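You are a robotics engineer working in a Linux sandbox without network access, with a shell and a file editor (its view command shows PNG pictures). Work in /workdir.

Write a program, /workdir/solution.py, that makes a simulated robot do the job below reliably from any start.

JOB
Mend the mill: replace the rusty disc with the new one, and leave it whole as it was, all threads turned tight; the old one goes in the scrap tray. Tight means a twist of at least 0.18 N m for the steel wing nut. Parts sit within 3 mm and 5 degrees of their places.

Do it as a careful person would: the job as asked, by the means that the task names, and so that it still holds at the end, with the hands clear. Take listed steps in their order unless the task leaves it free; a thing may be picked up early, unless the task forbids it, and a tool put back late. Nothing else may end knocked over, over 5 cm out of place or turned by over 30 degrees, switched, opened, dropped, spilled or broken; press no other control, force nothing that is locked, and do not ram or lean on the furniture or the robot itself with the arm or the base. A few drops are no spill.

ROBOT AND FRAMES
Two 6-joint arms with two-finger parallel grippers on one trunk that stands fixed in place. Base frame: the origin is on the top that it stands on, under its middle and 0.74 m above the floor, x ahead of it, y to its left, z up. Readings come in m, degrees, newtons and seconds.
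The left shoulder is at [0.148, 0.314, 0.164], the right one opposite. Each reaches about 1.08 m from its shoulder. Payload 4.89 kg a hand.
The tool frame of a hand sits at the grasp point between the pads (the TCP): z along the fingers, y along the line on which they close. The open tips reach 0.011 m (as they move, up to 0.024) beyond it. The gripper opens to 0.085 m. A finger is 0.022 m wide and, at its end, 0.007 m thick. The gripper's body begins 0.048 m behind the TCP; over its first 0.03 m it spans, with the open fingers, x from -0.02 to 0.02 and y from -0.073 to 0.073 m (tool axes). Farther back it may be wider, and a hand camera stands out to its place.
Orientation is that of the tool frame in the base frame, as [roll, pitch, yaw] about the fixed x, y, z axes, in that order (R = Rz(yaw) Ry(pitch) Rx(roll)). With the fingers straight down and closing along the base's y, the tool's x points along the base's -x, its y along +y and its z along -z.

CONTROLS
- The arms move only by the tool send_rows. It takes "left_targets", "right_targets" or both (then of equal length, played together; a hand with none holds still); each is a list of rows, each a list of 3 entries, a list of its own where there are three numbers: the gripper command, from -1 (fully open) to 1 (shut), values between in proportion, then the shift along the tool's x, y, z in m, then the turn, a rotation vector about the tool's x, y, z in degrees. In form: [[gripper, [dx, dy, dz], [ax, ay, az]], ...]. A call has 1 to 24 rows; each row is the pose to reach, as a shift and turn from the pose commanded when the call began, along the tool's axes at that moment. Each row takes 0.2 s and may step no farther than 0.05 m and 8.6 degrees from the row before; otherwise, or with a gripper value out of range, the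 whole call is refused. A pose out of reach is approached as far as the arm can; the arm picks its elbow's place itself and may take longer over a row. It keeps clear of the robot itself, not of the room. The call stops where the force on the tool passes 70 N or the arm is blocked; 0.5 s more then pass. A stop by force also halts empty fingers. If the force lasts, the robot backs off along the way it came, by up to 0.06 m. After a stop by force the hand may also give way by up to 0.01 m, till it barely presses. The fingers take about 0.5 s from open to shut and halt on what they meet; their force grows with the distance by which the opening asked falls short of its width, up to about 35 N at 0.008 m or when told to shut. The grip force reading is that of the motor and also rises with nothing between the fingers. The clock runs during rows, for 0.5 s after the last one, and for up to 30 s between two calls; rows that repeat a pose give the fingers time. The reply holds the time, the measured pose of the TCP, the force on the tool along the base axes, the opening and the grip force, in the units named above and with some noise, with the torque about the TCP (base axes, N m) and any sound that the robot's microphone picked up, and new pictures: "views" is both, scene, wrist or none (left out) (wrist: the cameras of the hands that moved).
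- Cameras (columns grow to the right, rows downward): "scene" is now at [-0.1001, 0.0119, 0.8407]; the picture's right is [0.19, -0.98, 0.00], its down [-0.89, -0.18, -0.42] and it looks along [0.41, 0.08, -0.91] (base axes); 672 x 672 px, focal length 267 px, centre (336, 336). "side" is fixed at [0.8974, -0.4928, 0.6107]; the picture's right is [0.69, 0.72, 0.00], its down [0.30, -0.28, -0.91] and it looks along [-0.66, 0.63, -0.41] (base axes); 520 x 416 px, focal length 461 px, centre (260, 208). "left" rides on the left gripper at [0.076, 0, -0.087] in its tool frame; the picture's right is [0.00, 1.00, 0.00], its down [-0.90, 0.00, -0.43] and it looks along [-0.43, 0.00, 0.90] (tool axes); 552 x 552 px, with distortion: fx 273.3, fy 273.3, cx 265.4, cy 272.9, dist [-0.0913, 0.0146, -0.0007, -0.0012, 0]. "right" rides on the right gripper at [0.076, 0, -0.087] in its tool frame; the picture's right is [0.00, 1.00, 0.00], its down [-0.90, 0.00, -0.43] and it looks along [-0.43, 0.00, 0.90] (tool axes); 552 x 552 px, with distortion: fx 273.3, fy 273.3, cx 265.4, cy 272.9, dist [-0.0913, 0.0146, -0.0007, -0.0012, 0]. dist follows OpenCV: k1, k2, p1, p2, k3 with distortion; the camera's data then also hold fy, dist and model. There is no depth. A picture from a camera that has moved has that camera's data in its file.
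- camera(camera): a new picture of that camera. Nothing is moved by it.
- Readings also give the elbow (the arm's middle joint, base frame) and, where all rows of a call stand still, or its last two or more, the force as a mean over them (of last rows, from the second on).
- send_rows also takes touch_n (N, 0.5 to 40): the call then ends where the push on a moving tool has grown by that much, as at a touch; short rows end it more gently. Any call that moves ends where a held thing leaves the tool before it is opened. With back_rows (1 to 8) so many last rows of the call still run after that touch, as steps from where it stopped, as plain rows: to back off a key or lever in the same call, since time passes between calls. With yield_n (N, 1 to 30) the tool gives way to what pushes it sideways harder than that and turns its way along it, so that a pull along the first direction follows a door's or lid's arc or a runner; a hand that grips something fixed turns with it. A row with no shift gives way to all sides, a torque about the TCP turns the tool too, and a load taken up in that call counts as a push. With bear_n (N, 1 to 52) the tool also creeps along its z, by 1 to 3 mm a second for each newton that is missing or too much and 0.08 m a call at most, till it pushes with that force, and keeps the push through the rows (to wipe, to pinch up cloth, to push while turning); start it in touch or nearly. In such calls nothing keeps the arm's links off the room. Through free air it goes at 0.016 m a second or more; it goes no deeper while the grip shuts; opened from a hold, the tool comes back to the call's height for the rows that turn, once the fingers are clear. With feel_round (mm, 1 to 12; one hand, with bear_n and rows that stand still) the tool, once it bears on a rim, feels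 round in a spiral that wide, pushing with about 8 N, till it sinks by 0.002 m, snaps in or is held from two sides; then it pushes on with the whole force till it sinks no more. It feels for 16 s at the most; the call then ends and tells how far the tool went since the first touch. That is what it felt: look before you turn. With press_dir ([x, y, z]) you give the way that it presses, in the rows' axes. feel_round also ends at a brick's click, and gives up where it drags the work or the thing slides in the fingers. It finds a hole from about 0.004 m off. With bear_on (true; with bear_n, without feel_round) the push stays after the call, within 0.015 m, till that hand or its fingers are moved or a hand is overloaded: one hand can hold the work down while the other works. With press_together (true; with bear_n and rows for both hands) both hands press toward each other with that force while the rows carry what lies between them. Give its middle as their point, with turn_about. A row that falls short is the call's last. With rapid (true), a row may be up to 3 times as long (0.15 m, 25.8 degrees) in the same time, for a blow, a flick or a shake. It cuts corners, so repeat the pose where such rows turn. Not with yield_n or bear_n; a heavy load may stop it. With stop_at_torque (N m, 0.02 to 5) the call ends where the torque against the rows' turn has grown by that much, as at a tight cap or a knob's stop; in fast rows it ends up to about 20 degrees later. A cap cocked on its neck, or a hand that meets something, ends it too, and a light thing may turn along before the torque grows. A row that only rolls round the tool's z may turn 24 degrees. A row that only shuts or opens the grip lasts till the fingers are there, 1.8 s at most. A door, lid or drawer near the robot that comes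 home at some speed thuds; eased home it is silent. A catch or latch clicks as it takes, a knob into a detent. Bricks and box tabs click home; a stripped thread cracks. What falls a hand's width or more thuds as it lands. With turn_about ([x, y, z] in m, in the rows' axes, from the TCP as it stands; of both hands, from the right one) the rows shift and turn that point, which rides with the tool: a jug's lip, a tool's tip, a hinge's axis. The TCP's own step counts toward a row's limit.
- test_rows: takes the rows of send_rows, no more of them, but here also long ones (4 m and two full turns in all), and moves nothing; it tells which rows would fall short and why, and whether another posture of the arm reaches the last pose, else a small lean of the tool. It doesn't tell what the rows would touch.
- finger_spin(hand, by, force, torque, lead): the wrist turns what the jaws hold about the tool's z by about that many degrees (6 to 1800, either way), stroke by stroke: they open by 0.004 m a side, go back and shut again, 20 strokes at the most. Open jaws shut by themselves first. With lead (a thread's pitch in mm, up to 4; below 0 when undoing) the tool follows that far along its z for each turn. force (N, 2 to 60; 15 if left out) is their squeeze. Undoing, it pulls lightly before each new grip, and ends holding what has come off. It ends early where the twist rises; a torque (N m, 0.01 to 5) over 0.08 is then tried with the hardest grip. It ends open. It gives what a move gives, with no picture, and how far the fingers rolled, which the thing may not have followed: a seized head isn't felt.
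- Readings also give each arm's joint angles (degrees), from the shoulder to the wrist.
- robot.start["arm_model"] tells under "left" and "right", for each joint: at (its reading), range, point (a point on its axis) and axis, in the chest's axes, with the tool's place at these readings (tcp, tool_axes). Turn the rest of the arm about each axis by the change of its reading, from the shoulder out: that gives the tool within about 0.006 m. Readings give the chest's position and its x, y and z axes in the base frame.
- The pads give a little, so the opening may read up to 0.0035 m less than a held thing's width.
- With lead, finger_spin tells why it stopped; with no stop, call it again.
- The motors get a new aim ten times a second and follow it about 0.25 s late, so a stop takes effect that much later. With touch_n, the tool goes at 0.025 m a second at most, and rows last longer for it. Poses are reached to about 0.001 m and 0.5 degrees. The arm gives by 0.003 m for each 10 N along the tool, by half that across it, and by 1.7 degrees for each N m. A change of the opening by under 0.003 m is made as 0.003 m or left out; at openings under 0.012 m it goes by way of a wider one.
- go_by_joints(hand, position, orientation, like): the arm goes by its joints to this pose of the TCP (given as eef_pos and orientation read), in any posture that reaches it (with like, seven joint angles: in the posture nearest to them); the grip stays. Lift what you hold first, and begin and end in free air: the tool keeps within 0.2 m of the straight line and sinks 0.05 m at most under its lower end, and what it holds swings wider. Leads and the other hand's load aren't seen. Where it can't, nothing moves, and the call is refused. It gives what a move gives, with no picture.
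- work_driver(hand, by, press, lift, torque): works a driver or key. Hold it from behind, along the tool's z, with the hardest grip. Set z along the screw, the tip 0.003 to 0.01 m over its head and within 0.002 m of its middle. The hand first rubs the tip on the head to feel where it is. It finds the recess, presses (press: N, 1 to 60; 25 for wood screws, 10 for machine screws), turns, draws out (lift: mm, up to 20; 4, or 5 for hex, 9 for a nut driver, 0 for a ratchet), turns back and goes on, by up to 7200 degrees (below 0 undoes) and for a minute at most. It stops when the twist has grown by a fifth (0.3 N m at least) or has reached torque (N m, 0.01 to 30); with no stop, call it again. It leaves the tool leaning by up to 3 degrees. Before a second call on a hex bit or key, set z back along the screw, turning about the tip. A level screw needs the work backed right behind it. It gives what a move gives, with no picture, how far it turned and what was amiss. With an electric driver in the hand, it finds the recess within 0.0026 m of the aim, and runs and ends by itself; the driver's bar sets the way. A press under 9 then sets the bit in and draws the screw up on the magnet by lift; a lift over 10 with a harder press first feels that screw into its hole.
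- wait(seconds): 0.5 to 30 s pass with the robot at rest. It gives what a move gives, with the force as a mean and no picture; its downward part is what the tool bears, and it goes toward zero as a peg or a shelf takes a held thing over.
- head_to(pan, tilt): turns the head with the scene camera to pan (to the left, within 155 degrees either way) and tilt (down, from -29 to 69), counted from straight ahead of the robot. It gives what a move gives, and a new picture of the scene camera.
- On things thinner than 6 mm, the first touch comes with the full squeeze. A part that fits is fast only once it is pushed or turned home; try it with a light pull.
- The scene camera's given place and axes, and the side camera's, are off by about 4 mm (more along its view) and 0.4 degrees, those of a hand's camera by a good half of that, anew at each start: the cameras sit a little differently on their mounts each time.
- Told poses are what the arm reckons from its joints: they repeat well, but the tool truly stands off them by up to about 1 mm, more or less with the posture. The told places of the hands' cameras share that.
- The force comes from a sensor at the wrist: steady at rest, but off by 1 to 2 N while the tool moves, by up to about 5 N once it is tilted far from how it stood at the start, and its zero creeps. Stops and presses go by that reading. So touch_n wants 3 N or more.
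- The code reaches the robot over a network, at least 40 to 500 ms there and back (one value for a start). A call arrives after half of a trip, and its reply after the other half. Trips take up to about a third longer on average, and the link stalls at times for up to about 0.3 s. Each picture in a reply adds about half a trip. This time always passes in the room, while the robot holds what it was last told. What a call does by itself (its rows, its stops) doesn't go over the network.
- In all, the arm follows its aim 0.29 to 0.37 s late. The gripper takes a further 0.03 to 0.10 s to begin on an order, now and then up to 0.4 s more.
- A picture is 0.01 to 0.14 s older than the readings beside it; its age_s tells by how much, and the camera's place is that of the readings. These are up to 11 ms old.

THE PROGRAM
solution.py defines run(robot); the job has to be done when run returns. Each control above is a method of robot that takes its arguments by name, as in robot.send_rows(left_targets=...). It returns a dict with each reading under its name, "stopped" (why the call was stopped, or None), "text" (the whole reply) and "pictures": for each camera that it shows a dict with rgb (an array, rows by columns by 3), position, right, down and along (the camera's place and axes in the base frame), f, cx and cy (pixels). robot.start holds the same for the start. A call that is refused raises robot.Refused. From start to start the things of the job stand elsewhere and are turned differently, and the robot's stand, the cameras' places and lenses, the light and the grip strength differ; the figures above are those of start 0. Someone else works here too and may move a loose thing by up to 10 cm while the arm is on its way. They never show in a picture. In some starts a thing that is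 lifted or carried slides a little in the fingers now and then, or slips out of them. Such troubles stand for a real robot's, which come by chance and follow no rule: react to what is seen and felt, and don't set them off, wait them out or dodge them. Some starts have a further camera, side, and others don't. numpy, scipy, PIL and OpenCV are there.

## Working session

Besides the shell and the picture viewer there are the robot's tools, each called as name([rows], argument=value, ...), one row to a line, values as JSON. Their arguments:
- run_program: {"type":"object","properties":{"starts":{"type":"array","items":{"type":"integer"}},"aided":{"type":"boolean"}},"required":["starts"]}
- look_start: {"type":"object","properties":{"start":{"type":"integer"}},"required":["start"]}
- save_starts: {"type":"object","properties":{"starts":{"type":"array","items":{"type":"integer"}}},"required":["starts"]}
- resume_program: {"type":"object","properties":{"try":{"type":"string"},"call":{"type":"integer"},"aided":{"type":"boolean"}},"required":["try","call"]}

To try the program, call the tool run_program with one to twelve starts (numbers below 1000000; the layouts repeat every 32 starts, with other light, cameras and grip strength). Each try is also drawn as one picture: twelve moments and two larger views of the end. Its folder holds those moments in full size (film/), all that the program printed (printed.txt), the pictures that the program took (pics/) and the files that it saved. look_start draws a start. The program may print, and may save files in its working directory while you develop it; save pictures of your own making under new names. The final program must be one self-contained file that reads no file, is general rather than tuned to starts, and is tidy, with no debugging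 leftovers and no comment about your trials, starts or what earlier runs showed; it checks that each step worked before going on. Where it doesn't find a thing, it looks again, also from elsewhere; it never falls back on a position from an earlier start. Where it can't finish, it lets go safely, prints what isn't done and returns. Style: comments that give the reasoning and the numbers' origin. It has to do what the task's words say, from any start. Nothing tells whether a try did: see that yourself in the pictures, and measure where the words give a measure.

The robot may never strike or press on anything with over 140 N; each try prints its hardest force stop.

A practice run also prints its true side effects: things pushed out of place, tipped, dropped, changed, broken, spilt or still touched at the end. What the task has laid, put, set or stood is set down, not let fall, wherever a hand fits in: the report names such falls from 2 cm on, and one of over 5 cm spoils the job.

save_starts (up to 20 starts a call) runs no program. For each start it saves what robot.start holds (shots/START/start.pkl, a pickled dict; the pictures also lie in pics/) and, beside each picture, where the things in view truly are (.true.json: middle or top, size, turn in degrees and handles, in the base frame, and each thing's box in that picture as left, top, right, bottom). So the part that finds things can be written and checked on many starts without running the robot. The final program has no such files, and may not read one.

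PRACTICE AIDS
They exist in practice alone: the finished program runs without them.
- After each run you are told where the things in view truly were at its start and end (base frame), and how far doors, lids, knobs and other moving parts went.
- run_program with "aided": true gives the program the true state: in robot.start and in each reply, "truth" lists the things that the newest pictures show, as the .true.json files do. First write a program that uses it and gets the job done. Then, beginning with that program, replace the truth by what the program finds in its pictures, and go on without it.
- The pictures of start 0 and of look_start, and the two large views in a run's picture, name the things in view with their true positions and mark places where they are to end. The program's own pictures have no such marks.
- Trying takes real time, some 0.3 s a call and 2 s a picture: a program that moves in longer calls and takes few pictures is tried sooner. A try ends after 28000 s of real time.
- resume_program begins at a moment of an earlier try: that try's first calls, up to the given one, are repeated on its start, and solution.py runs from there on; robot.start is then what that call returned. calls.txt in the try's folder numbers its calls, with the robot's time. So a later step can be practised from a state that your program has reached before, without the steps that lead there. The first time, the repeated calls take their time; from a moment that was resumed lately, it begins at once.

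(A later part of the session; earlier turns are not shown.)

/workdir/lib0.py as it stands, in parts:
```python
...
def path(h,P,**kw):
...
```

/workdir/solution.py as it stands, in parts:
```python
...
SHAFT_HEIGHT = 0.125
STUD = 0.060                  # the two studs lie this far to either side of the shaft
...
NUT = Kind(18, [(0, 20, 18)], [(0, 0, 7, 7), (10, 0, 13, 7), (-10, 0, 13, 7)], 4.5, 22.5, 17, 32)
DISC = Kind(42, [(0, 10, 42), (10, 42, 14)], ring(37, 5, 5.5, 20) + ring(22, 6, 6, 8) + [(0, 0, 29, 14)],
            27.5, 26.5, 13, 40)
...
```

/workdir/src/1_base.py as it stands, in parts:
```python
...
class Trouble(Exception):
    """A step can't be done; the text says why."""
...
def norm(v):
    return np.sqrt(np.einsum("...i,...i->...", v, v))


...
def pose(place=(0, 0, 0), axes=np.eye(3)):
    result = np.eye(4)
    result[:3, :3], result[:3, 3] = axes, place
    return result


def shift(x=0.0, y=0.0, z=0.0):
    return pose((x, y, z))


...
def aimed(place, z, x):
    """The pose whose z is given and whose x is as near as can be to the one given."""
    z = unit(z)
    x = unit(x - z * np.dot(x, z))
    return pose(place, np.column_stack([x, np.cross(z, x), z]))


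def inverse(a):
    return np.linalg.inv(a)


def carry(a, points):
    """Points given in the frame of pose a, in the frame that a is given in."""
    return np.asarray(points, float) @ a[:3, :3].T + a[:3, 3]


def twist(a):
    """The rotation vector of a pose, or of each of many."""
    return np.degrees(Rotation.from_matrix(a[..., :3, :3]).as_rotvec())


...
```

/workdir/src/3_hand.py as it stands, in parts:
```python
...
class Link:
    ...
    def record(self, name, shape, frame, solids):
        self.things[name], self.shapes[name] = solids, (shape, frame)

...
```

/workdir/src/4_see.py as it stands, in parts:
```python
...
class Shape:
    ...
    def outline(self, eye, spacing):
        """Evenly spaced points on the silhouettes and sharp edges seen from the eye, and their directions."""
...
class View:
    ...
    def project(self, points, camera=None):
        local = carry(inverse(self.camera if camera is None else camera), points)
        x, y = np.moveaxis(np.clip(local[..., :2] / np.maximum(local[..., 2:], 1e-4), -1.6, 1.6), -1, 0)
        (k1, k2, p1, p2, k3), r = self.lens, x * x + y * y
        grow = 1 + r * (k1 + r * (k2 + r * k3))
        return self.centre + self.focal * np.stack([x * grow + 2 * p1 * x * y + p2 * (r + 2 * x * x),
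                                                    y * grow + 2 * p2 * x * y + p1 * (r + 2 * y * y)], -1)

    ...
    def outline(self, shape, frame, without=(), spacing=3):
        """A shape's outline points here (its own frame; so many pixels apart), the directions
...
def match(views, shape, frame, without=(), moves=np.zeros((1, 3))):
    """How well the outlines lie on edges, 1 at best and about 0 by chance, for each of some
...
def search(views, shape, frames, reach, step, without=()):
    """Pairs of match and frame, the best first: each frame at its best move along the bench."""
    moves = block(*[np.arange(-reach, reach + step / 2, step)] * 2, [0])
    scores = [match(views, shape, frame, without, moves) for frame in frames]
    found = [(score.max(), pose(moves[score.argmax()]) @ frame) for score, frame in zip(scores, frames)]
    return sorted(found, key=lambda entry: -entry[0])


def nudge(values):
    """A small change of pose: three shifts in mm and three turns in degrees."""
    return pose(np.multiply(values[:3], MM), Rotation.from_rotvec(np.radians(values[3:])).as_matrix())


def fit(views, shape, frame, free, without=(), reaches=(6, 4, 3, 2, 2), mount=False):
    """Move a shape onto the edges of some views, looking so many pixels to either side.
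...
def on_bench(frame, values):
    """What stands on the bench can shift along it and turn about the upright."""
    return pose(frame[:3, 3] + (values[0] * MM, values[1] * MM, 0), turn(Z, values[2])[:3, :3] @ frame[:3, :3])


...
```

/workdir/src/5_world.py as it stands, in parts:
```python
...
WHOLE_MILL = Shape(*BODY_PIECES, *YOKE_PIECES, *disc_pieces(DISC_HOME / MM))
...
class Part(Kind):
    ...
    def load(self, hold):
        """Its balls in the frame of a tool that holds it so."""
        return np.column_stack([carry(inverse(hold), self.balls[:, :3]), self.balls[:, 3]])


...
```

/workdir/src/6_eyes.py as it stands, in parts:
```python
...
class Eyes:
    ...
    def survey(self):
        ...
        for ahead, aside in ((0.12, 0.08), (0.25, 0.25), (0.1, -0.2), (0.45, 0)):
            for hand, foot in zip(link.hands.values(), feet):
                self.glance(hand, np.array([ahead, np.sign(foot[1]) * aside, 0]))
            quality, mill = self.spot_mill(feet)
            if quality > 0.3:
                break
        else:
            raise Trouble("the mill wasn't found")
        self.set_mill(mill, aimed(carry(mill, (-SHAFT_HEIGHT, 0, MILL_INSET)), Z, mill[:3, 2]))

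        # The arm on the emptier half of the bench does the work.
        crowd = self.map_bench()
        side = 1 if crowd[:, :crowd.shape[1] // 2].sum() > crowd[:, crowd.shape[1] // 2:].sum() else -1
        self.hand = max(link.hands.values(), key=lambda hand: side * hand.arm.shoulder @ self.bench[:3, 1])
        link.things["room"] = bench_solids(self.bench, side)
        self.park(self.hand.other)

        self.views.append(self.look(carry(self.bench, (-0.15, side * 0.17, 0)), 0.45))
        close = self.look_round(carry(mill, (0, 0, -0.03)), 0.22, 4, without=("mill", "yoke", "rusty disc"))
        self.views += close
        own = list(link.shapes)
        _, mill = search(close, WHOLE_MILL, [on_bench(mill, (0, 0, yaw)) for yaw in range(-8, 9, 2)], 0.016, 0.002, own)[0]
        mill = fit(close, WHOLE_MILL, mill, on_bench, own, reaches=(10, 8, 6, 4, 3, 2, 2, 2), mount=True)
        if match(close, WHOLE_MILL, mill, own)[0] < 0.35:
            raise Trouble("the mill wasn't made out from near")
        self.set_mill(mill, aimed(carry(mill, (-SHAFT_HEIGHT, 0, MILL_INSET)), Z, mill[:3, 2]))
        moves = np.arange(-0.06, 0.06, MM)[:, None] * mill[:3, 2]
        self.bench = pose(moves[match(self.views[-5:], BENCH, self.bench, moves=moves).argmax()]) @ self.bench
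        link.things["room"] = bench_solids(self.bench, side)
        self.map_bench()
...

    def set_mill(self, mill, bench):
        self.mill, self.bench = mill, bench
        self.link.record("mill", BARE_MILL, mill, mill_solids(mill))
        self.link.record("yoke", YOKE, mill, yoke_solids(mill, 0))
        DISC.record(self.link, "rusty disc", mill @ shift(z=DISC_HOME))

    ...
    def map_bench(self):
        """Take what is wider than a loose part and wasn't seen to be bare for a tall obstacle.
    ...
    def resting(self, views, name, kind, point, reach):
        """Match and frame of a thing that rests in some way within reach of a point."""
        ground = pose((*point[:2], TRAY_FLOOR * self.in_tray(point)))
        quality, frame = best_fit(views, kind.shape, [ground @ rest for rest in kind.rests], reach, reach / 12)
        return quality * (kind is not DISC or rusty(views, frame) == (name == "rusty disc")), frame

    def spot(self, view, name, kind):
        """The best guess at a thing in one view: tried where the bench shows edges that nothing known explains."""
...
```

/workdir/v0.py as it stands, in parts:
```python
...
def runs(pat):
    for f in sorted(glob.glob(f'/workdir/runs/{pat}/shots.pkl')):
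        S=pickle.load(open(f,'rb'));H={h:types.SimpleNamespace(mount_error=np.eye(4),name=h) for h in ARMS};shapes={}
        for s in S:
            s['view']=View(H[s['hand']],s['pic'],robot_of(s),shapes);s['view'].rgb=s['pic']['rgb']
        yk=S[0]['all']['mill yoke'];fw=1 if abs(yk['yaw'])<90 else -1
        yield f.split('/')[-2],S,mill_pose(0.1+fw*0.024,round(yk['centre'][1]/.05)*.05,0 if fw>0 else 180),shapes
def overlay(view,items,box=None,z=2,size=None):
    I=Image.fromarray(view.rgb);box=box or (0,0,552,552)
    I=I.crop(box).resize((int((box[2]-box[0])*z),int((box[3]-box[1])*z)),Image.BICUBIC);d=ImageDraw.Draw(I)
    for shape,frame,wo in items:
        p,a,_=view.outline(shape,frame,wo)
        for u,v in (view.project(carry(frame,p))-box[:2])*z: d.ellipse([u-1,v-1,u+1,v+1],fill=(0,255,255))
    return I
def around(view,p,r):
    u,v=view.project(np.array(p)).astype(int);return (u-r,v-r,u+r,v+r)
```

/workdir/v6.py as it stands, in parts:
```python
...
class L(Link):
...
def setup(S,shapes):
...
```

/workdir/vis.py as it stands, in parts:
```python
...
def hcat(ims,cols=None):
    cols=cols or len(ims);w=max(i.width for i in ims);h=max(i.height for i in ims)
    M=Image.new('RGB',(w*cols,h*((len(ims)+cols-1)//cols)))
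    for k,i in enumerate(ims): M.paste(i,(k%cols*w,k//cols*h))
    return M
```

```bash
cd /workdir; cat build.sh x_log.py x_run.py x_truth.py; cat v0.py v6.py sh.py
```

```text
#!/bin/bash
# build.sh [extra files]: concatenates the modules into solution.py
cd /workdir; cat "$@" > solution.py; python3 -m py_compile solution.py && wc -l solution.py
# development logging (never part of the final file)
import traceback,time,pickle
np.set_printoptions(precision=1,suppress=True,linewidth=200)
LOGF=open('log.txt','w')
def log(*a): print(*a,file=LOGF,flush=True)
def tlist(d):
    t=d.get('truth') or []
    return t.get('things',[]) if isinstance(t,dict) else t
def tshow(d,keys=('nut','disc','yoke')):
    return ' '.join('%s%s/%s/%s'%(x['name'].split()[-1][0] if 'disc' not in x['name'] else x['name'][0].upper(),[round(v*1e3) for v in x['centre']],x.get('tilt'),round(1e3*(x['foot_top_z'][1]-x['foot_top_z'][0]))) for x in tlist(d) if any(k in x['name'] for k in keys)).replace(', ',',')
_call=Link.call
NCALL=[0]
def call(s,control,**k):
    d=_call(s,control,**k);NCALL[0]+=1
    why=d.get('stopped') or ''
    if 'out of reach' in d.get('text',''): why+=str([l for l in d['text'].split('\n') if 'out of reach' in l])
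    snd=[l for l in d.get('text','').split('\n') if 'sound' in l.lower() or 'hear' in l.lower()]
    h='left' if 'left_targets' in k else 'right'
    if why or snd:
        log('    #%d'%NCALL[0],d['time_s'],why.replace('the force on the tool ','').split(';')[0][11:170].replace('changed by as much as was asked','touch'),snd or '',np.array(d[h+'_eef_pos'])*1e3,d[h+'_wrist_force'],d[h+'_width'])
    if control=='send_rows' and s.hands[h].load is not None and tlist(d):
        P=s.hands[h].pose;t=min((t for t in tlist(d) if 'nut' in t['name'] or 'disc' in t['name']),key=lambda t:norm(t['centre']-P[:3,3]))
        log('      held',d['time_s'],t['name'][:5],carry(inverse(P),t['centre'])*1e3,'at',P[:3,3]*1e3,'tilt',t['tilt'],'w',d[h+'_width'])
    return d
Link.call=call
REF=[]
def allows(s,p):
    NCALL[0]+=1;p=thinned(p,24)
    try: text=s.link.robot.test_rows(**s.rows(p))["text"]
    except s.link.robot.Refused as e: text='fall short REFUSED '+str(e)
    r="fall short" not in text
    if not r:
        log('    refused by test #%d'%NCALL[0],p[-1][:3,3]*1e3,sys._getframe(1).f_code.co_name,len(p),text[:600].replace('\n',' '))
        REF.append(dict(hand=s.name,aim=s.aim,poses=p,text=text,other=s.other.joints,width=s.width,opening=s.opening));pickle.dump(REF,open('refused.pkl','wb'))
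    return r
import sys
Hand.allows=allows
def wrap(cls,name):
    f=getattr(cls,name)
    def g(s,*a,**k):
        r=f(s,*a,**k);d=s.link.latest;h=getattr(s,'hand',None)
        log('  ',name,[x for x in a if isinstance(x,(str,int))],'#%d'%NCALL[0],d['time_s'],'w %.1f'%(h.width*1e3) if h else '',h.reading('wrist_force') if h else '',tshow(d));return r
    setattr(cls,name,g)
for n in('clasp','let_go','push_on'): wrap(Job,n)
_best=Hand.best
def best(s,options,way,cost,purpose,**w):
    o=_best(s,options,way,cost,purpose,**w)
    log('   best',purpose,[int(x if abs(x)>=1 else x*1e3) if np.ndim(x)==0 else (x[:3,3]*1e3).round().tolist() for x in o],'gap %.0f'%(s.gaps([way(*o)],**w)[0]*1e3));return o
Hand.best=best
def TRUTH(link):
    T={t['name']:t for t in tlist(link.robot.start) if 'nut' not in t['name']}
    if T['mill yoke']['centre'][0]>0.1: T['leaflet']={'centre':[-.204,-.198,0],'yaw':90}
    T.setdefault('leaflet',{'centre':[.4,.25,0],'yaw':90})
    return T
def run(robot):
    job=Job(robot)
    for name,f in job.steps():
        try: f()
        except Exception as e:
            print('FAIL',name,repr(e));log('FAIL',name,repr(e),traceback.format_exc(limit=-3))
            [setattr(h,'load',None) for h in job.link.hands.values()];job.link.call('wait',seconds=1);log(tshow(job.link.latest))
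            try:
                for t in tlist(job.link.latest):
                    if ('nut' in t['name'] or 'disc' in t['name']) and t['centre'][2]>-.1 and abs(t['centre'][2]-.125)>.005 and t['tilt']>5:
                        seen=[]
                        for k in range(2): seen.append(job.eyes.look(job.hand,np.array(t['centre']),.22,'fallen',seen,('room',)))
            except Exception as e: log(e)
            return
        log('DONE',name,'#%d'%NCALL[0],job.link.latest['time_s'],tshow(job.link.latest))
    seen=[]
    for k in range(2): seen.append(job.eyes.look(job.hand,carry(job.mill,(0,0,0.02)),.2,'end',seen,('mill','yoke','new disc','nut 1','nut -1','room')))
# stand-in for the vision module: real look motions, estimates from the truth
import pickle
class Eyes:
    def __init__(s,link): s.link=link;s.n=0;s.shots=[]
    def shoot(s,hand,tag):
        d=s.link.call("camera",camera=hand.name)
        if 'truth' in d:
            p=d['pictures'][hand.name]
            s.shots.append(dict(tag=tag,hand=hand.name,pic=p,truth=tlist(d),all=TRUTH(s.link),tool=hand.pose,width=hand.width,joints={h.name:h.joints for h in s.link.hands.values()},load=hand.load is not None))
            pickle.dump(s.shots,open('shots.pkl','wb'))
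    def glance(s,hand,point):
        """Look towards a point from high up without turning the shoulder."""
        now=hand.joints
        grid=np.array(list(product([now[0]],[np.clip(now[1],-8,4)],range(45,96,10),range(0,181,15),range(30,151,15),range(-165,166,15))),float)
        cameras=hand.arm.tools(grid)@CAMERA
        sight=unit(point-cameras[:,:3,3]);wanted=cameras[:,:3,2]*np.cos(0.2)-cameras[:,:3,1]*np.sin(0.2)
        cost=norm(sight-wanted)*2+abs(cameras[:,2,3]-0.62)*2+norm(cameras[:,:2,3]-point[:2])+norm((grid-now)*SWEEP)*0.2
        room=hand.room()
        for index in np.argsort(cost)[:300]:
            way=between(now,grid[index],0.03)
            if (room(way)>min(0.03,room(now)[0]-0.003)).all():
                hand.travel(hand.arm.tools(grid[index])[0]);return s.shoot(hand,'glance')
        print('no glance',hand.name)
    def look(s,hand,point,distance,tag,unlike=(),without=()):
        solids=post_solids()+[x for h in s.link.hands.values() if h is not hand for x in h.arm.solids(h.joints,h.width)]+[x for k,v in s.link.things.items() if k not in without for x in v]
        cams=[pose(point)@turn(Z,az)@turn(Y,tilt)@turn(X,180)@turn(Z,roll)@shift(z=-distance)@turn(X,-10)
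              for tilt,az in [(0,0)]+list(product((20,40),range(0,360,45))) for roll in range(0,360,30)]
        cams=np.array(cams);tools=cams@inverse(CAMERA);q=hand.arm.solve(tools)
        rays=point+(cams[:,None,:3,3]-point)*np.linspace(0.15,1,18)[:,None]
        clear=np.min([x(rays) for x in solids],0)/(np.linspace(0.15,1,18)*distance)
        cost=0.004*np.nan_to_num(norm((q-hand.joints)*SWEEP))+0.1*np.maximum(0.2-clear.min(1),0)+0.004*(1+cams[:,2,2])
        for c in unlike:
            cost+=0.01*np.maximum(1-np.array([norm(twist(inverse(c)@k)) for k in cams])/120,0)+0.01*np.maximum(1-norm(cams[:,:3,2]-c[:3,2])/0.6,0)
        k,=hand.best([(k,) for k in range(len(cams))],lambda k:[tools[k]],lambda k:cost[k],'look',width=hand.opening)
        hand.travel(tools[k]);s.shoot(hand,tag);return cams[k]
    def survey(s):
        link=s.link;T=TRUTH(link)
        feet=[h.arm.shoulder for h in link.hands.values()]
        link.things['unseen']=[lambda p:np.maximum(p[...,2]-0.3,0.32-np.minimum(*[norm((p-f)[...,:2]) for f in feet]))]
        for hand in link.hands.values(): s.glance(hand,np.array([0.12,np.sign(hand.arm.shoulder[1])*0.08,0.0]))
        del link.things['unseen']
        yk=T['mill yoke'];f=1 if abs(yk['yaw'])<90 else -1
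        s.mill=mill_pose(0.1+f*0.024,yk['centre'][1],0 if f>0 else 180)
        s.edge=pose((0.1+f*0.2,yk['centre'][1],0))@turn(Z,0 if f>0 else 180)
        e=s.edge
        link.things['room']=[box(e,(-.7,-.6,-.12),(0,.6,0)),box(e,(-1,-2,-1),(-.71,2,2)),box(e,(-1,-1,-1),(2,-.635,2)),box(e,(-1,.6,-1),(0,2,.06)),box(e,(-1,.8,-1),(0,2,.3)),box(e,(-1,.6,-1),(-.35,2,.3))]
        t=T['nix scrap'];s.tray=pose((*t['top'][:2],0))@turn(Z,t['yaw']);link.things['tray']=tray_solids(s.tray)
        l=T['leaflet'];link.things['leaflet']=[box(pose((*l['centre'][:2],0))@turn(Z,l['yaw']),(-.22,-.105,0),(.22,.105,.28))]
        s.disc=pose((*T['new disc']['centre'][:2],0));link.things['new disc']=DISC.solids(s.disc)
        link.things["mill"], link.things["yoke"] = mill_solids(s.mill), yoke_solids(s.mill, 0)
        link.things["rusty disc"]=DISC.solids(s.mill@shift(z=DISC_HOME))
        hand=link.hands['right' if f<0 else 'left'];idle=hand.other
        opts=[(idle.arm.tools([a,b,c,d,125,90])[0],a,b) for a in range(-90,121,15) for b in(0,-15) for c in(30,) for d in (120,)]
        out=lambda p,a,b:-0.01*(np.array([-np.sin(np.radians(a)),0,0])@s.mill[:3,2])+abs(b)*1e-5
        goal,a,b=idle.best(opts,lambda p,a,b:[p],out,'park')
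        idle.travel(goal);s.hand=hand
        side=np.sign(hand.arm.shoulder[1])
        s.look(hand,carry(s.edge,(-.12,0,0))*(1,0,1)+Y*side*0.17,0.45,'over')
        seen=[]
        for k in range(4): seen.append(s.look(hand,carry(s.mill,(0,0,-0.03)),0.22,'mill',seen,('mill','yoke','rusty disc','room')))
        return hand
    def now(s,name,near=None):
        T=[t for t in tlist(s.link.latest) if t['name']==name] or [TRUTH(s.link)[name]]
        return min(T,key=lambda t:0 if near is None else norm(np.array(t['centre'])-near[:3,3]))
    def find(s,name,near=None):
        near=s.disc if near is None else near
        s.look(s.hand,near[:3,3],0.22,name,(),(name,'room'))
        t=s.now('steel wing nut' if 'nut' in name else name,near);log('   find',name,t['centre'],t['yaw'],t['tilt'])
        return pose((*t['centre'][:2],0)) if t['tilt']<5 else None
    def find_tray(s):
        s.look(s.hand,s.tray[:3,3],0.27,'tray',(),('tray','room'))
        t=s.now('nix scrap');s.tray=pose((*t['top'][:2],0))@turn(Z,t['yaw']);s.link.things['tray']=tray_solids(s.tray)
# offline harness for vision
import sys,pickle,glob,time,types,numpy as np,sh,vis,cv2
from PIL import Image,ImageDraw
np.set_printoptions(precision=2,suppress=True,linewidth=200)
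import os
SRC=['1_base.py','2_arm.py','3_hand.py','4_see.py','5_world.py']+(['6_eyes.py'] if os.path.exists('/workdir/src/6_eyes.py') else [])
exec(''.join(open('/workdir/src/'+f).read() for f in SRC),globals())
START=pickle.load(open('/workdir/shots/3/start.pkl','rb'))
ARMS={h:Arm(START,h) for h in('left','right')}
def robot_of(s):
    b=[post_balls()]
    for h,a in ARMS.items(): b.append(a.balls(s['joints'][h],s['width'] if h==s['hand'] else .085))
    return np.vstack(b)
def runs(pat):
    for f in sorted(glob.glob(f'/workdir/runs/{pat}/shots.pkl')):
        S=pickle.load(open(f,'rb'));H={h:types.SimpleNamespace(mount_error=np.eye(4),name=h) for h in ARMS};shapes={}
        for s in S:
            s['view']=View(H[s['hand']],s['pic'],robot_of(s),shapes);s['view'].rgb=s['pic']['rgb']
        yk=S[0]['all']['mill yoke'];fw=1 if abs(yk['yaw'])<90 else -1
        yield f.split('/')[-2],S,mill_pose(0.1+fw*0.024,round(yk['centre'][1]/.05)*.05,0 if fw>0 else 180),shapes
def overlay(view,items,box=None,z=2,size=None):
    I=Image.fromarray(view.rgb);box=box or (0,0,552,552)
    I=I.crop(box).resize((int((box[2]-box[0])*z),int((box[3]-box[1])*z)),Image.BICUBIC);d=ImageDraw.Draw(I)
    for shape,frame,wo in items:
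        p,a,_=view.outline(shape,frame,wo)
        for u,v in (view.project(carry(frame,p))-box[:2])*z: d.ellipse([u-1,v-1,u+1,v+1],fill=(0,255,255))
    return I
def around(view,p,r):
    u,v=view.project(np.array(p)).astype(int);return (u-r,v-r,u+r,v+r)
from v0 import *
class L(Link):
    def __init__(s): s.things={};s.hands={h:types.SimpleNamespace(arm=a) for h,a in ARMS.items()}
def setup(S,shapes):
    link=L();link.shapes=shapes;e=Eyes(link);e.views=[s['view'] for s in S if s['tag']=='glance']
    feet=np.array([a.shoulder for a in ARMS.values()])
    q,mill=e.spot_mill(feet);e.set_mill(mill,aimed(carry(mill,(-SHAFT_HEIGHT,0,MILL_INSET)),Z,mill[:3,2]))
    crowd=e.map_bench();c=crowd[:,:120].sum()//4,crowd[:,120:].sum()//4
    close=[s['view'] for s in S if s['tag']=='mill'];e.views+=[s['view'] for s in S if s['tag']=='over']+close;own=list(shapes)
    _,mill=search(close,WHOLE_MILL,[on_bench(mill,(0,0,yaw)) for yaw in range(-8,9,2)],0.016,0.002,own)[0]
    mill=fit(close,WHOLE_MILL,mill,on_bench,own,reaches=(10,8,6,4,3,2,2,2),mount=True)
    e.set_mill(mill,aimed(carry(mill,(-SHAFT_HEIGHT,0,MILL_INSET)),Z,mill[:3,2]))
    moves=np.arange(-.06,.06,MM)[:,None]*mill[:3,2];m=match(e.views[-5:],BENCH,e.bench,moves=moves);e.bench=pose(moves[m.argmax()])@e.bench
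    e.map_bench();return e,close,'coarse %.2f crowd %s fine %.2f edge %.1f(%.2f)'%(q,np.array(c),match(close,WHOLE_MILL,mill,own)[0],e.bench[0,3]*1e3,m.max())
if __name__=='__main__':
  for name,S,mill,shapes in runs(sys.argv[1]):
    if len(S)<7: continue
    t=time.time();e,close,txt=setup(S,shapes);d=inverse(mill)@e.mill
    print(name,txt,np.array([d[2,3]*1e3,d[1,3]*1e3,twist(d)[0]]).round(1),[e.nut_on(close,k) for k in(-1,1)],'%.0fs'%(time.time()-t))
    for k in(-1,1): NUT.record(e.link,f'nut {k}',e.mill@shift(y=k*STUD))
    for nm,kind,tn in(('new disc',DISC,'new disc'),('tray',TRAY,'nix scrap')):
        T=S[0]['all'][tn];c=np.array(T.get('centre') or T['top']);t=time.time();r=''
        for v in e.views:
            q,f=e.spot(v,nm,kind);r+=' %.2f/%.0f'%(q,norm((carry(f,kind.shape.middle)-c)[:2])*1e3) if q else ' -'
        print('    ',nm,r,'%.0fs'%(time.time()-t),flush=True)
import pickle,glob,sys,numpy as np
from PIL import Image,ImageDraw
import vis
def shots(pat):
    for f in sorted(glob.glob(f'/workdir/runs/{pat}/shots.pkl')):
        for k,s in enumerate(pickle.load(open(f,'rb'))):
            s['run']=f.split('/')[-2];s['k']=k;yield s
def sheet(L,out,cols=4,w=400):
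    ims=[]
    for s in L:
        I=Image.fromarray(s['pic']['rgb']).resize((w,w));ImageDraw.Draw(I).text((3,3),f"{s['run']} {s['k']} {s['tag']}",fill=(0,255,255));ims.append(I)
    vis.hcat(ims,cols).save(out)
if __name__=='__main__':
    L=[s for s in shots(sys.argv[1]) if any(t in s['tag'] for t in sys.argv[2].split(','))]
    a,b,c=(list(map(int,sys.argv[3].split(':')))+[1])[:3] if len(sys.argv)>3 else (0,99,1)
    print(len(L));sheet(L[a:b:c],'/tmp/s.png',int(sys.argv[4]) if len(sys.argv)>4 else 4,int(sys.argv[5]) if len(sys.argv)>5 else 400)
```

```bash
cd /workdir
ls runs | tr '\n' ' ' | tail -c 900; echo
cat > v7.py <<'E'
from v0 import *
rng=np.random.default_rng(0)
def calib(close,mill,own):
    for reaches in ((12,10,8,6,4,3),(8,6,4,3,2),(4,3,2,2,2)):
        _,mill=search(close,WHOLE_MILL,[on_bench(mill,(0,0,yaw)) for yaw in range(-8,9,2)],0.016,0.002,own)[0]
        mill=fit(close,WHOLE_MILL,mill,on_bench,own,reaches=reaches,mount=True)
    return mill
def calib0(close,mill,own):
    _,mill=search(close,WHOLE_MILL,[on_bench(mill,(0,0,yaw)) for yaw in range(-8,9,2)],0.016,0.002,own)[0]
    return fit(close,WHOLE_MILL,mill,on_bench,own,reaches=(10,8,6,4,3,2,2,2),mount=True)
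for name,S,mill,shapes in runs(sys.argv[1]):
    if len(S)<7: continue
    close=[s['view'] for s in S if s['tag']=='mill'];h=close[0].hand
    m=fit(close,WHOLE_MILL,mill,on_bench,[],reaches=(10,8,6,4,3,2,2,2),mount=True);true=h.mount_error.copy()
    r='%s %s q%.2f |'%(name,true[:3,3]*1e3,match(close,WHOLE_MILL,m)[0])
    for k in range(3):
        err=nudge(rng.normal(size=6)*[3,3,4.5,.25,.25,.25]);st=on_bench(mill,rng.normal(size=3)*[5,5,2.5])
        for f in(calib0,calib):
            h.mount_error=true@err;t=time.time()
            m=f(close,st,[]);d=inverse(mill)@m
            r+=' %.2f(%.1f,%.1f,%.1f)'%(match(close,WHOLE_MILL,m)[0],d[2,3]*1e3,d[1,3]*1e3,twist(d)[0])
        r+=' |'
    print(r,'%.1fs'%(time.time()-t),flush=True)
E
timeout 550 python3 v7.py '030_*'
```

```text
002_start1 005_start7 006_start0 007_start0 008_start0 009_start0 009_start32 009_start64 010_start0 010_start32 010_start7 011_start0 011_start32 012_start7 012_start9 013_start0 014_start0 015_start0 016_start0 017_start0 018_start0 019_start0 020_start0 021_start0 022_start7 023_start7 024_start0 024_start1 024_start11 024_start13 024_start17 024_start19 024_start2 024_start26 024_start3 024_start5 024_start7 024_start8 025_start26 025_start7 026_start26 026_start7 027_start0 027_start1 027_start11 027_start13 027_start17 027_start19 027_start2 027_start20 027_start3 027_start4 027_start5 027_start8 028_start3 029_start0 029_start1 029_start11 029_start13 029_start17 029_start19 029_start2 029_start20 029_start3 029_start4 029_start5 029_start8 030_start0 030_start1 030_start11 030_start13 030_start17 030_start19 030_start2 030_start3 030_start4 030_start8 
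030_start0 [ 3.12 -0.98 -3.59] q0.55 | 0.55(0.9,-1.5,0.1) 0.55(0.9,-1.6,0.3) | 0.55(0.8,-1.7,0.5) 0.55(0.8,-1.7,0.5) | 0.55(0.9,-1.4,0.0) 0.55(0.9,-1.5,0.2) | 2.4s
030_start1 [-1.12  0.95 -2.64] q0.60 | 0.60(-0.1,-0.1,0.2) 0.61(-0.1,-0.1,0.3) | 0.60(-0.1,0.1,-0.2) 0.60(-0.1,0.0,-0.0) | 0.60(-0.1,-0.1,0.3) 0.60(-0.1,-0.1,0.3) | 2.5s
030_start11 [ 0.74 -0.48  3.08] q0.56 | 0.56(0.5,0.0,-0.1) 0.56(0.5,-0.0,0.0) | 0.56(0.5,0.0,-0.1) 0.55(0.5,-0.0,0.0) | 0.56(0.5,0.2,-0.4) 0.56(0.5,0.1,-0.2) | 2.5s
030_start13 [-2.13 -0.03  1.05] q0.59 | 0.59(-0.3,-0.7,-0.2) 0.59(-0.2,-0.7,-0.1) | 0.59(-0.3,-0.6,-0.3) 0.59(-0.2,-0.7,-0.2) | 0.59(-0.2,-0.6,-0.3) 0.59(-0.2,-0.6,-0.2) | 2.5s
030_start17 [ 3.36 -0.95  2.37] q0.63 | 0.44(-2.4,-1.7,-0.3) 0.63(-0.3,0.5,0.1) | 0.63(-0.3,0.6,0.0) 0.63(-0.3,0.5,0.1) | 0.50(-1.4,-0.2,-0.4) 0.63(-0.3,0.6,-0.0) | 2.5s
030_start19 [ 1.71 -2.93 -5.66] q0.60 | 0.31(-6.3,2.7,0.4) 0.40(-2.3,0.7,0.6) | 0.59(-0.2,-0.0,-0.1) 0.59(-0.1,-0.1,0.0) | 0.60(-0.1,-0.3,0.5) 0.59(-0.1,-0.3,0.4) | 2.4s
030_start2 [-0.26 -0.15 -4.8 ] q0.60 | 0.60(0.7,-0.2,0.1) 0.60(0.7,-0.2,-0.0) | 0.60(0.7,-0.2,0.2) 0.60(0.7,-0.3,0.3) | 0.60(0.6,-0.1,-0.2) 0.61(0.7,-0.1,-0.1) | 2.5s
030_start3 [-0.43  0.56  4.33] q0.57 | 0.34(-2.9,-3.9,0.2) 0.57(0.1,0.0,0.1) | 0.57(0.1,0.1,-0.2) 0.57(0.1,0.2,-0.2) | 0.57(0.2,-0.2,0.5) 0.57(0.1,-0.1,0.4) | 2.5s
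030_start4 [-0.5  -0.9  -3.85] q0.62 | 0.62(-0.9,-0.1,-0.0) 0.62(-0.9,0.0,-0.2) | 0.62(-1.0,-0.1,0.1) 0.62(-0.9,-0.0,-0.1) | 0.36(-3.3,3.2,-0.6) 0.62(-0.9,0.0,-0.2) | 2.5s
030_start8 [-0.68 -1.55 -1.35] q0.59 | 0.55(-0.6,0.3,0.8) 0.59(-0.4,0.5,0.2) | 0.59(-0.5,0.8,-0.2) 0.59(-0.6,0.7,-0.1) | 0.59(-0.5,0.6,-0.0) 0.59(-0.5,0.6,-0.0) | 2.6s
```

```bash
cd /workdir; python3 - <<'E'
import re
s=open('src/6_eyes.py').read()
old=s[s.index("        own = list(link.shapes)\n        _, mill = search(close"):s.index("        self.set_mill(mill, aimed(carry(mill, (-SHAFT_HEIGHT, 0, MILL_INSET)), Z, mill[:3, 2]))\n        moves")]
s=s.replace(old,"        mill = self.measure_mill(close)\n")
s=s.replace('''    def set_mill(self, mill, bench):''','''    def measure_mill(self, views):
        """The mill's pose to a millimetre, and with it the way the camera really sits on the hand.

        A camera that is 5 mm off lets outlines catch on the wrong edges, hence the several starts.
        """
        hand, own, tries = views[0].hand, list(self.link.shapes), []
        for offset in (0 * Z, *np.eye(3), *-np.eye(3)):
            mill, hand.mount_error = self.mill, pose(0.005 * offset)
            for reaches in ((12, 10, 8, 6, 4, 3), (8, 6, 4, 3, 2), (4, 3, 2, 2, 2)):
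                _, mill = search(views, WHOLE_MILL, [on_bench(mill, (0, 0, yaw)) for yaw in range(-8, 9, 2)], 0.016, 0.002, own)[0]
                mill = fit(views, WHOLE_MILL, mill, on_bench, own, reaches, mount=True)
            tries.append((match(views, WHOLE_MILL, mill, own)[0], mill, hand.mount_error))
            if tries[-1][0] > 0.56:
                break
        quality, mill, hand.mount_error = max(tries, key=lambda entry: entry[0])
        if quality < 0.4:
            raise Trouble("the mill wasn't made out from near")
        return mill

    def set_mill(self, mill, bench):''')
open('src/6_eyes.py','w').write(s)
s=open('v6.py').read()
a=s.index("    _,mill=search(close");b=s.index("    e.set_mill(mill,aimed(carry(mill,(-SHAFT_HEIGHT,0,MILL_INSET)),Z,mill[:3,2]))\n    moves")
s=s[:a]+"    mill=e.measure_mill(close)\n"+s[b:]
open('v6.py','w').write(s)
E
cat > v8.py <<'E'
from v6 import *
ims=[]
for name,S,mill,shapes in runs(sys.argv[1]):
    if len(S)<7: continue
    e,close,txt=setup(S,shapes)
    for k in(-1,1): NUT.record(e.link,f'nut {k}',e.mill@shift(y=k*STUD))
    for nm,kind,tn in(('new disc',DISC,'new disc'),('tray',TRAY,'nix scrap')):
        T=S[0]['all'][tn];c=np.array(T.get('centre') or T['top'])
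        for v in e.views:
            q,f=e.spot(v,nm,kind)
            if q>0.33 and norm((carry(f,kind.shape.middle)-c)[:2])>.02:
                I=overlay(v,[(kind.shape,f,())],around(v,carry(f,kind.shape.middle),75),2)
                p,_,share=v.outline(kind.shape,f)
                ImageDraw.Draw(I).text((2,2),'%s %s %.2f sh%.2f n%d'%(name[4:],nm,q,share,len(p)),fill=(255,0,255));ims.append(I)
    if len(ims)>=20: break
print(len(ims));vis.hcat(ims[:20],5).save('/tmp/s.png')
E
time timeout 550 python3 v8.py '030_*'
```

```text
20
real	3m9.480s
user	4m16.653s
sys	0m9.251s
```

View /tmp/s.png

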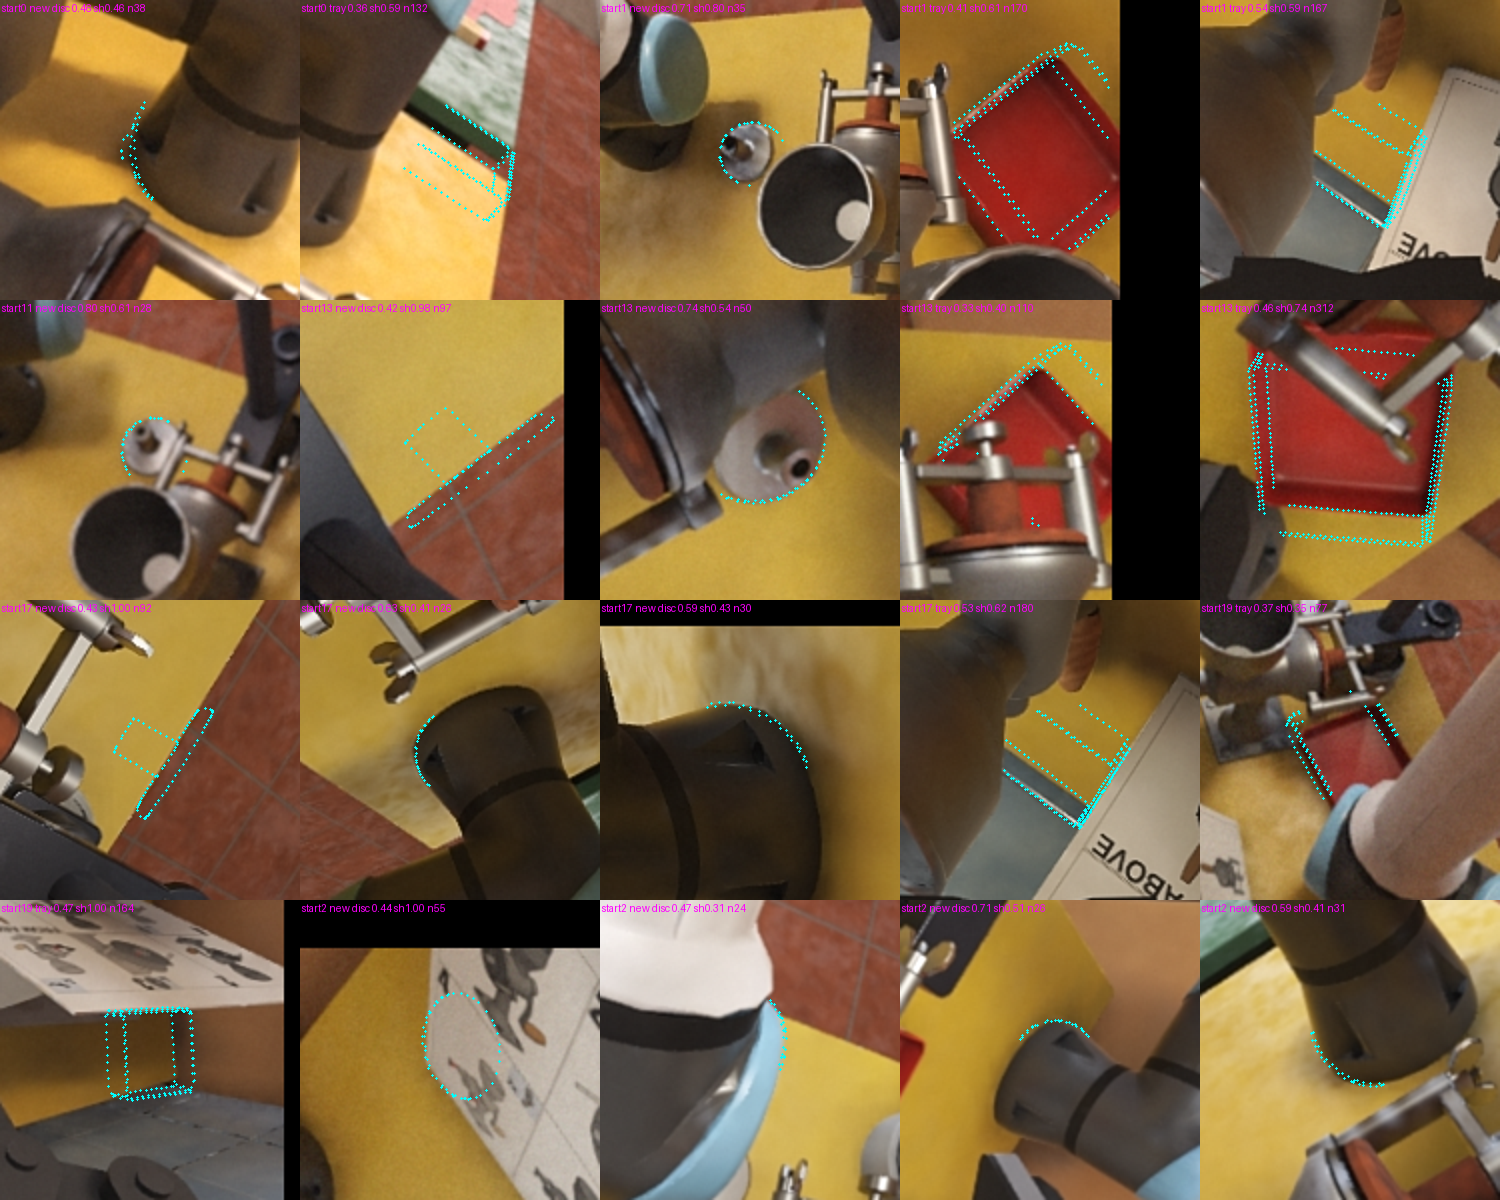

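```bash
cd /workdir; cat > v9.py <<'E'
# cache the survey results, then test close views
from v6 import *
import copy
def cached(pat):
    for name,S,mill,shapes in runs(pat):
        if len(S)<7: continue
        fn=f'/tmp/c_{name}.pkl';link=L();link.shapes=shapes;e=Eyes(link);close=[s['view'] for s in S if s['tag']=='mill']
        if not os.path.exists(fn):
            e,close,txt=setup(S,shapes);pickle.dump((e.mill,e.bench,close[0].hand.mount_error),open(fn,'wb'))
        else:
            m,b,close[0].hand.mount_error=pickle.load(open(fn,'rb'));e.set_mill(m,b)
            e.views=[s['view'] for s in S if s['tag'] in('glance','over','mill')];e.map_bench()
        yield name,S,e,close
if __name__=='__main__':
    for name,S,e,close in cached(sys.argv[1]): print(name,' '.join(s['tag'].replace(' ','_') for s in S[7:]))
E
(timeout 560 python3 v9.py '029_*' > /tmp/a.txt &  timeout 560 python3 v9.py '030_*' > /tmp/b.txt; wait); cat /tmp/a.txt /tmp/b.txt
```

```text
029_start1 new_disc fallen fallen
029_start11 new_disc new_disc new_disc fallen fallen
029_start13 new_disc new_disc new_disc
029_start17 new_disc new_disc new_disc fallen fallen
029_start19 new_disc tray held_rusty fallen fallen
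029_start2 new_disc
029_start20 new_disc fallen fallen
029_start3 new_disc new_disc new_disc
029_start4 new_disc new_disc new_disc
029_start5 new_disc fallen fallen
029_start8 new_disc fallen fallen
030_start0 new_disc new_disc new_disc tray held_rusty tray
030_start1 new_disc tray held_rusty tray new_disc
030_start11 new_disc
030_start13 new_disc tray held_rusty tray new_disc held_new nut_1 held_nut nut_-1 held_nut end end
030_start17 new_disc
030_start19 new_disc tray held_rusty tray new_disc held_new nut_1 held_nut nut_-1 held_nut end end
030_start2 new_disc tray held_rusty tray new_disc held_new nut_1 held_nut nut_-1 held_nut end end
030_start3 new_disc new_disc
030_start4 new_disc tray held_rusty tray new_disc held_new
030_start8 new_disc tray held_rusty tray new_disc
```

```bash
cd /workdir; cat > v10.py <<'E'
from v9 import *
ims=[]
for name,S,e,close in cached('0[23][90]_*'):
    for s in S:
        if s['tag'] in('nut 1','nut -1') or (s['tag']=='fallen'):
            v=s['view'];T=[t for t in s['truth'] if ('nut' in t['name'] or 'disc' in t['name']) and abs(t['centre'][2]-.125)>.01]
            if not T: continue
            t=min(T,key=lambda t:norm(v.project(np.array(t['centre']))-(276,230)));kind=NUT if 'nut' in t['name'] else DISC;c=np.array(t['centre'])
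            t0=time.time();q,f=e.spot(v,t['name'],kind)
            q2,f2=e.resting([v],t['name'],kind,c+(.004,-.003,0),.012)
            mid=lambda f:(carry(f,kind.shape.middle)-c)*1e3
            print(name,s['tag'],t['name'][:6],'tilt',t['tilt'],'yaw',t['yaw'],'spot %.2f'%q,mid(f).round(1) if q else '','near %.2f'%q2,mid(f2).round(1),'up %.2f yaw %.0f'%(f2[2,2],np.degrees(np.arctan2(f2[1,0],f2[0,0]))),'%.0fs'%(time.time()-t0))
            I=overlay(v,[(kind.shape,f2,())],around(v,c,50 if kind is NUT else 75),3 if kind is NUT else 2);ImageDraw.Draw(I).text((2,2),'%s %.2f'%(name,q2),fill=(255,0,255));ims.append(I)
vis.hcat(ims[:20],5).save('/tmp/s.png')
E
timeout 570 python3 v10.py
```

```text
029_start1 fallen steel  tilt 90 yaw -63.0 spot 0.44 [ 143.3   81.8 -257. ] near 0.06 [  -3.4    5.  -259.7] up 0.00 yaw -180 1s
029_start1 fallen steel  tilt 73 yaw -46.0 spot 0.44 [  40.    50.9 -263.7] near 0.03 [  13.8    2.4 -263.7] up 0.00 yaw -15 1s
029_start11 fallen steel  tilt 90 yaw -75.0 spot 0.40 [ 141.7   53.7 -258. ] near 0.06 [   7.1  -15.9 -260.7] up 0.00 yaw 0 1s
029_start11 fallen steel  tilt 73 yaw -46.0 spot 0.45 [ 279.5 -688.1 -264.7] near 0.03 [  -7.2    5.5 -264.7] up 0.00 yaw 135 1s
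029_start17 fallen steel  tilt 100 yaw -89.0 spot 0.48 [ 183.1 -717.  -233.7] near 0.38 [   9.8   -5.8 -231. ] up 1.00 yaw 161 1s
029_start17 fallen steel  tilt 71 yaw -45.0 spot 0.54 [ 245.8 -734.6 -232.7] near 0.38 [   5.2  -14.7 -230. ] up 1.00 yaw 158 1s
029_start19 fallen rusty  tilt 94 yaw -158.0 spot 0.41 [  64.5  114.4 -261. ] near 0.00 [   1.4  -10.5 -261. ] up -0.61 yaw 130 1s
029_start19 fallen rusty  tilt 76 yaw 96.0 spot 0.37 [  99.2 -225.3 -268. ] near 0.00 [   0.8   -8.7 -268. ] up -0.61 yaw 60 1s
029_start20 fallen steel  tilt 100 yaw -90.0 spot 0.48 [  61.8  105.6 -234.7] near 0.19 [ -10.3  -15.6 -234.7] up 0.00 yaw 118 1s
029_start20 fallen steel  tilt 71 yaw -45.0 spot 0.67 [ 578.  -569.8 -233.7] near 0.14 [  -4.1  -20.9 -233.7] up 0.00 yaw 92 1s
029_start5 fallen steel  tilt 91 yaw -72.0 spot 0.44 [ -37.  -236.6 -258.7] near 0.41 [  -4.     7.2 -258.7] up 0.00 yaw 142 1s
029_start5 fallen steel  tilt 73 yaw -47.0 spot 0.47 [ 300.5 -688.5 -262.7] near 0.43 [  -7.5    9.8 -260. ] up 1.00 yaw 4 1s
029_start8 fallen steel  tilt 90 yaw -66.0 spot 0.55 [-0.8  0.6  0.3] near 0.55 [-0.8  0.6  0.3] up 0.00 yaw 110 1s
029_start8 fallen steel  tilt 90 yaw -66.0 spot 0.55 [-0.4 -1.1  0.3] near 0.55 [-0.4 -1.1  0.3] up 0.00 yaw 117 1s
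030_start13 nut 1 steel  tilt 0 yaw -15.0 spot 0.58 [-0.1 -0.6  0. ] near 0.58 [-0.2 -0.6 -0. ] up 1.00 yaw 165 1s
030_start13 nut -1 steel  tilt 0 yaw 30.0 spot 0.53 [ 0.5 -0.7 -0. ] near 0.53 [ 0.5 -0.7 -0. ] up 1.00 yaw 30 1s
030_start19 nut 1 steel  tilt 0 yaw 0.0 spot 0.51 [  1.4 -80.8   0. ] near 0.41 [ 0.2 -0.5 -0. ] up 1.00 yaw -0 1s
030_start19 nut -1 steel  tilt 0 yaw -164.0 spot 0.54 [-0.1 -0.2 -0. ] near 0.54 [-0.1 -0.2 -0. ] up 1.00 yaw 16 1s
030_start2 nut 1 steel  tilt 0 yaw 15.0 spot 0.43 [174.7 -33.9  -2.7] near 0.41 [-0.2 -1.4 -0. ] up 1.00 yaw 15 1s
030_start2 nut -1 steel  tilt 0 yaw -15.0 spot 0.62 [ 0.2 -0.3 -0. ] near 0.62 [ 0.2 -0.4 -0. ] up 1.00 yaw 164 1s
```

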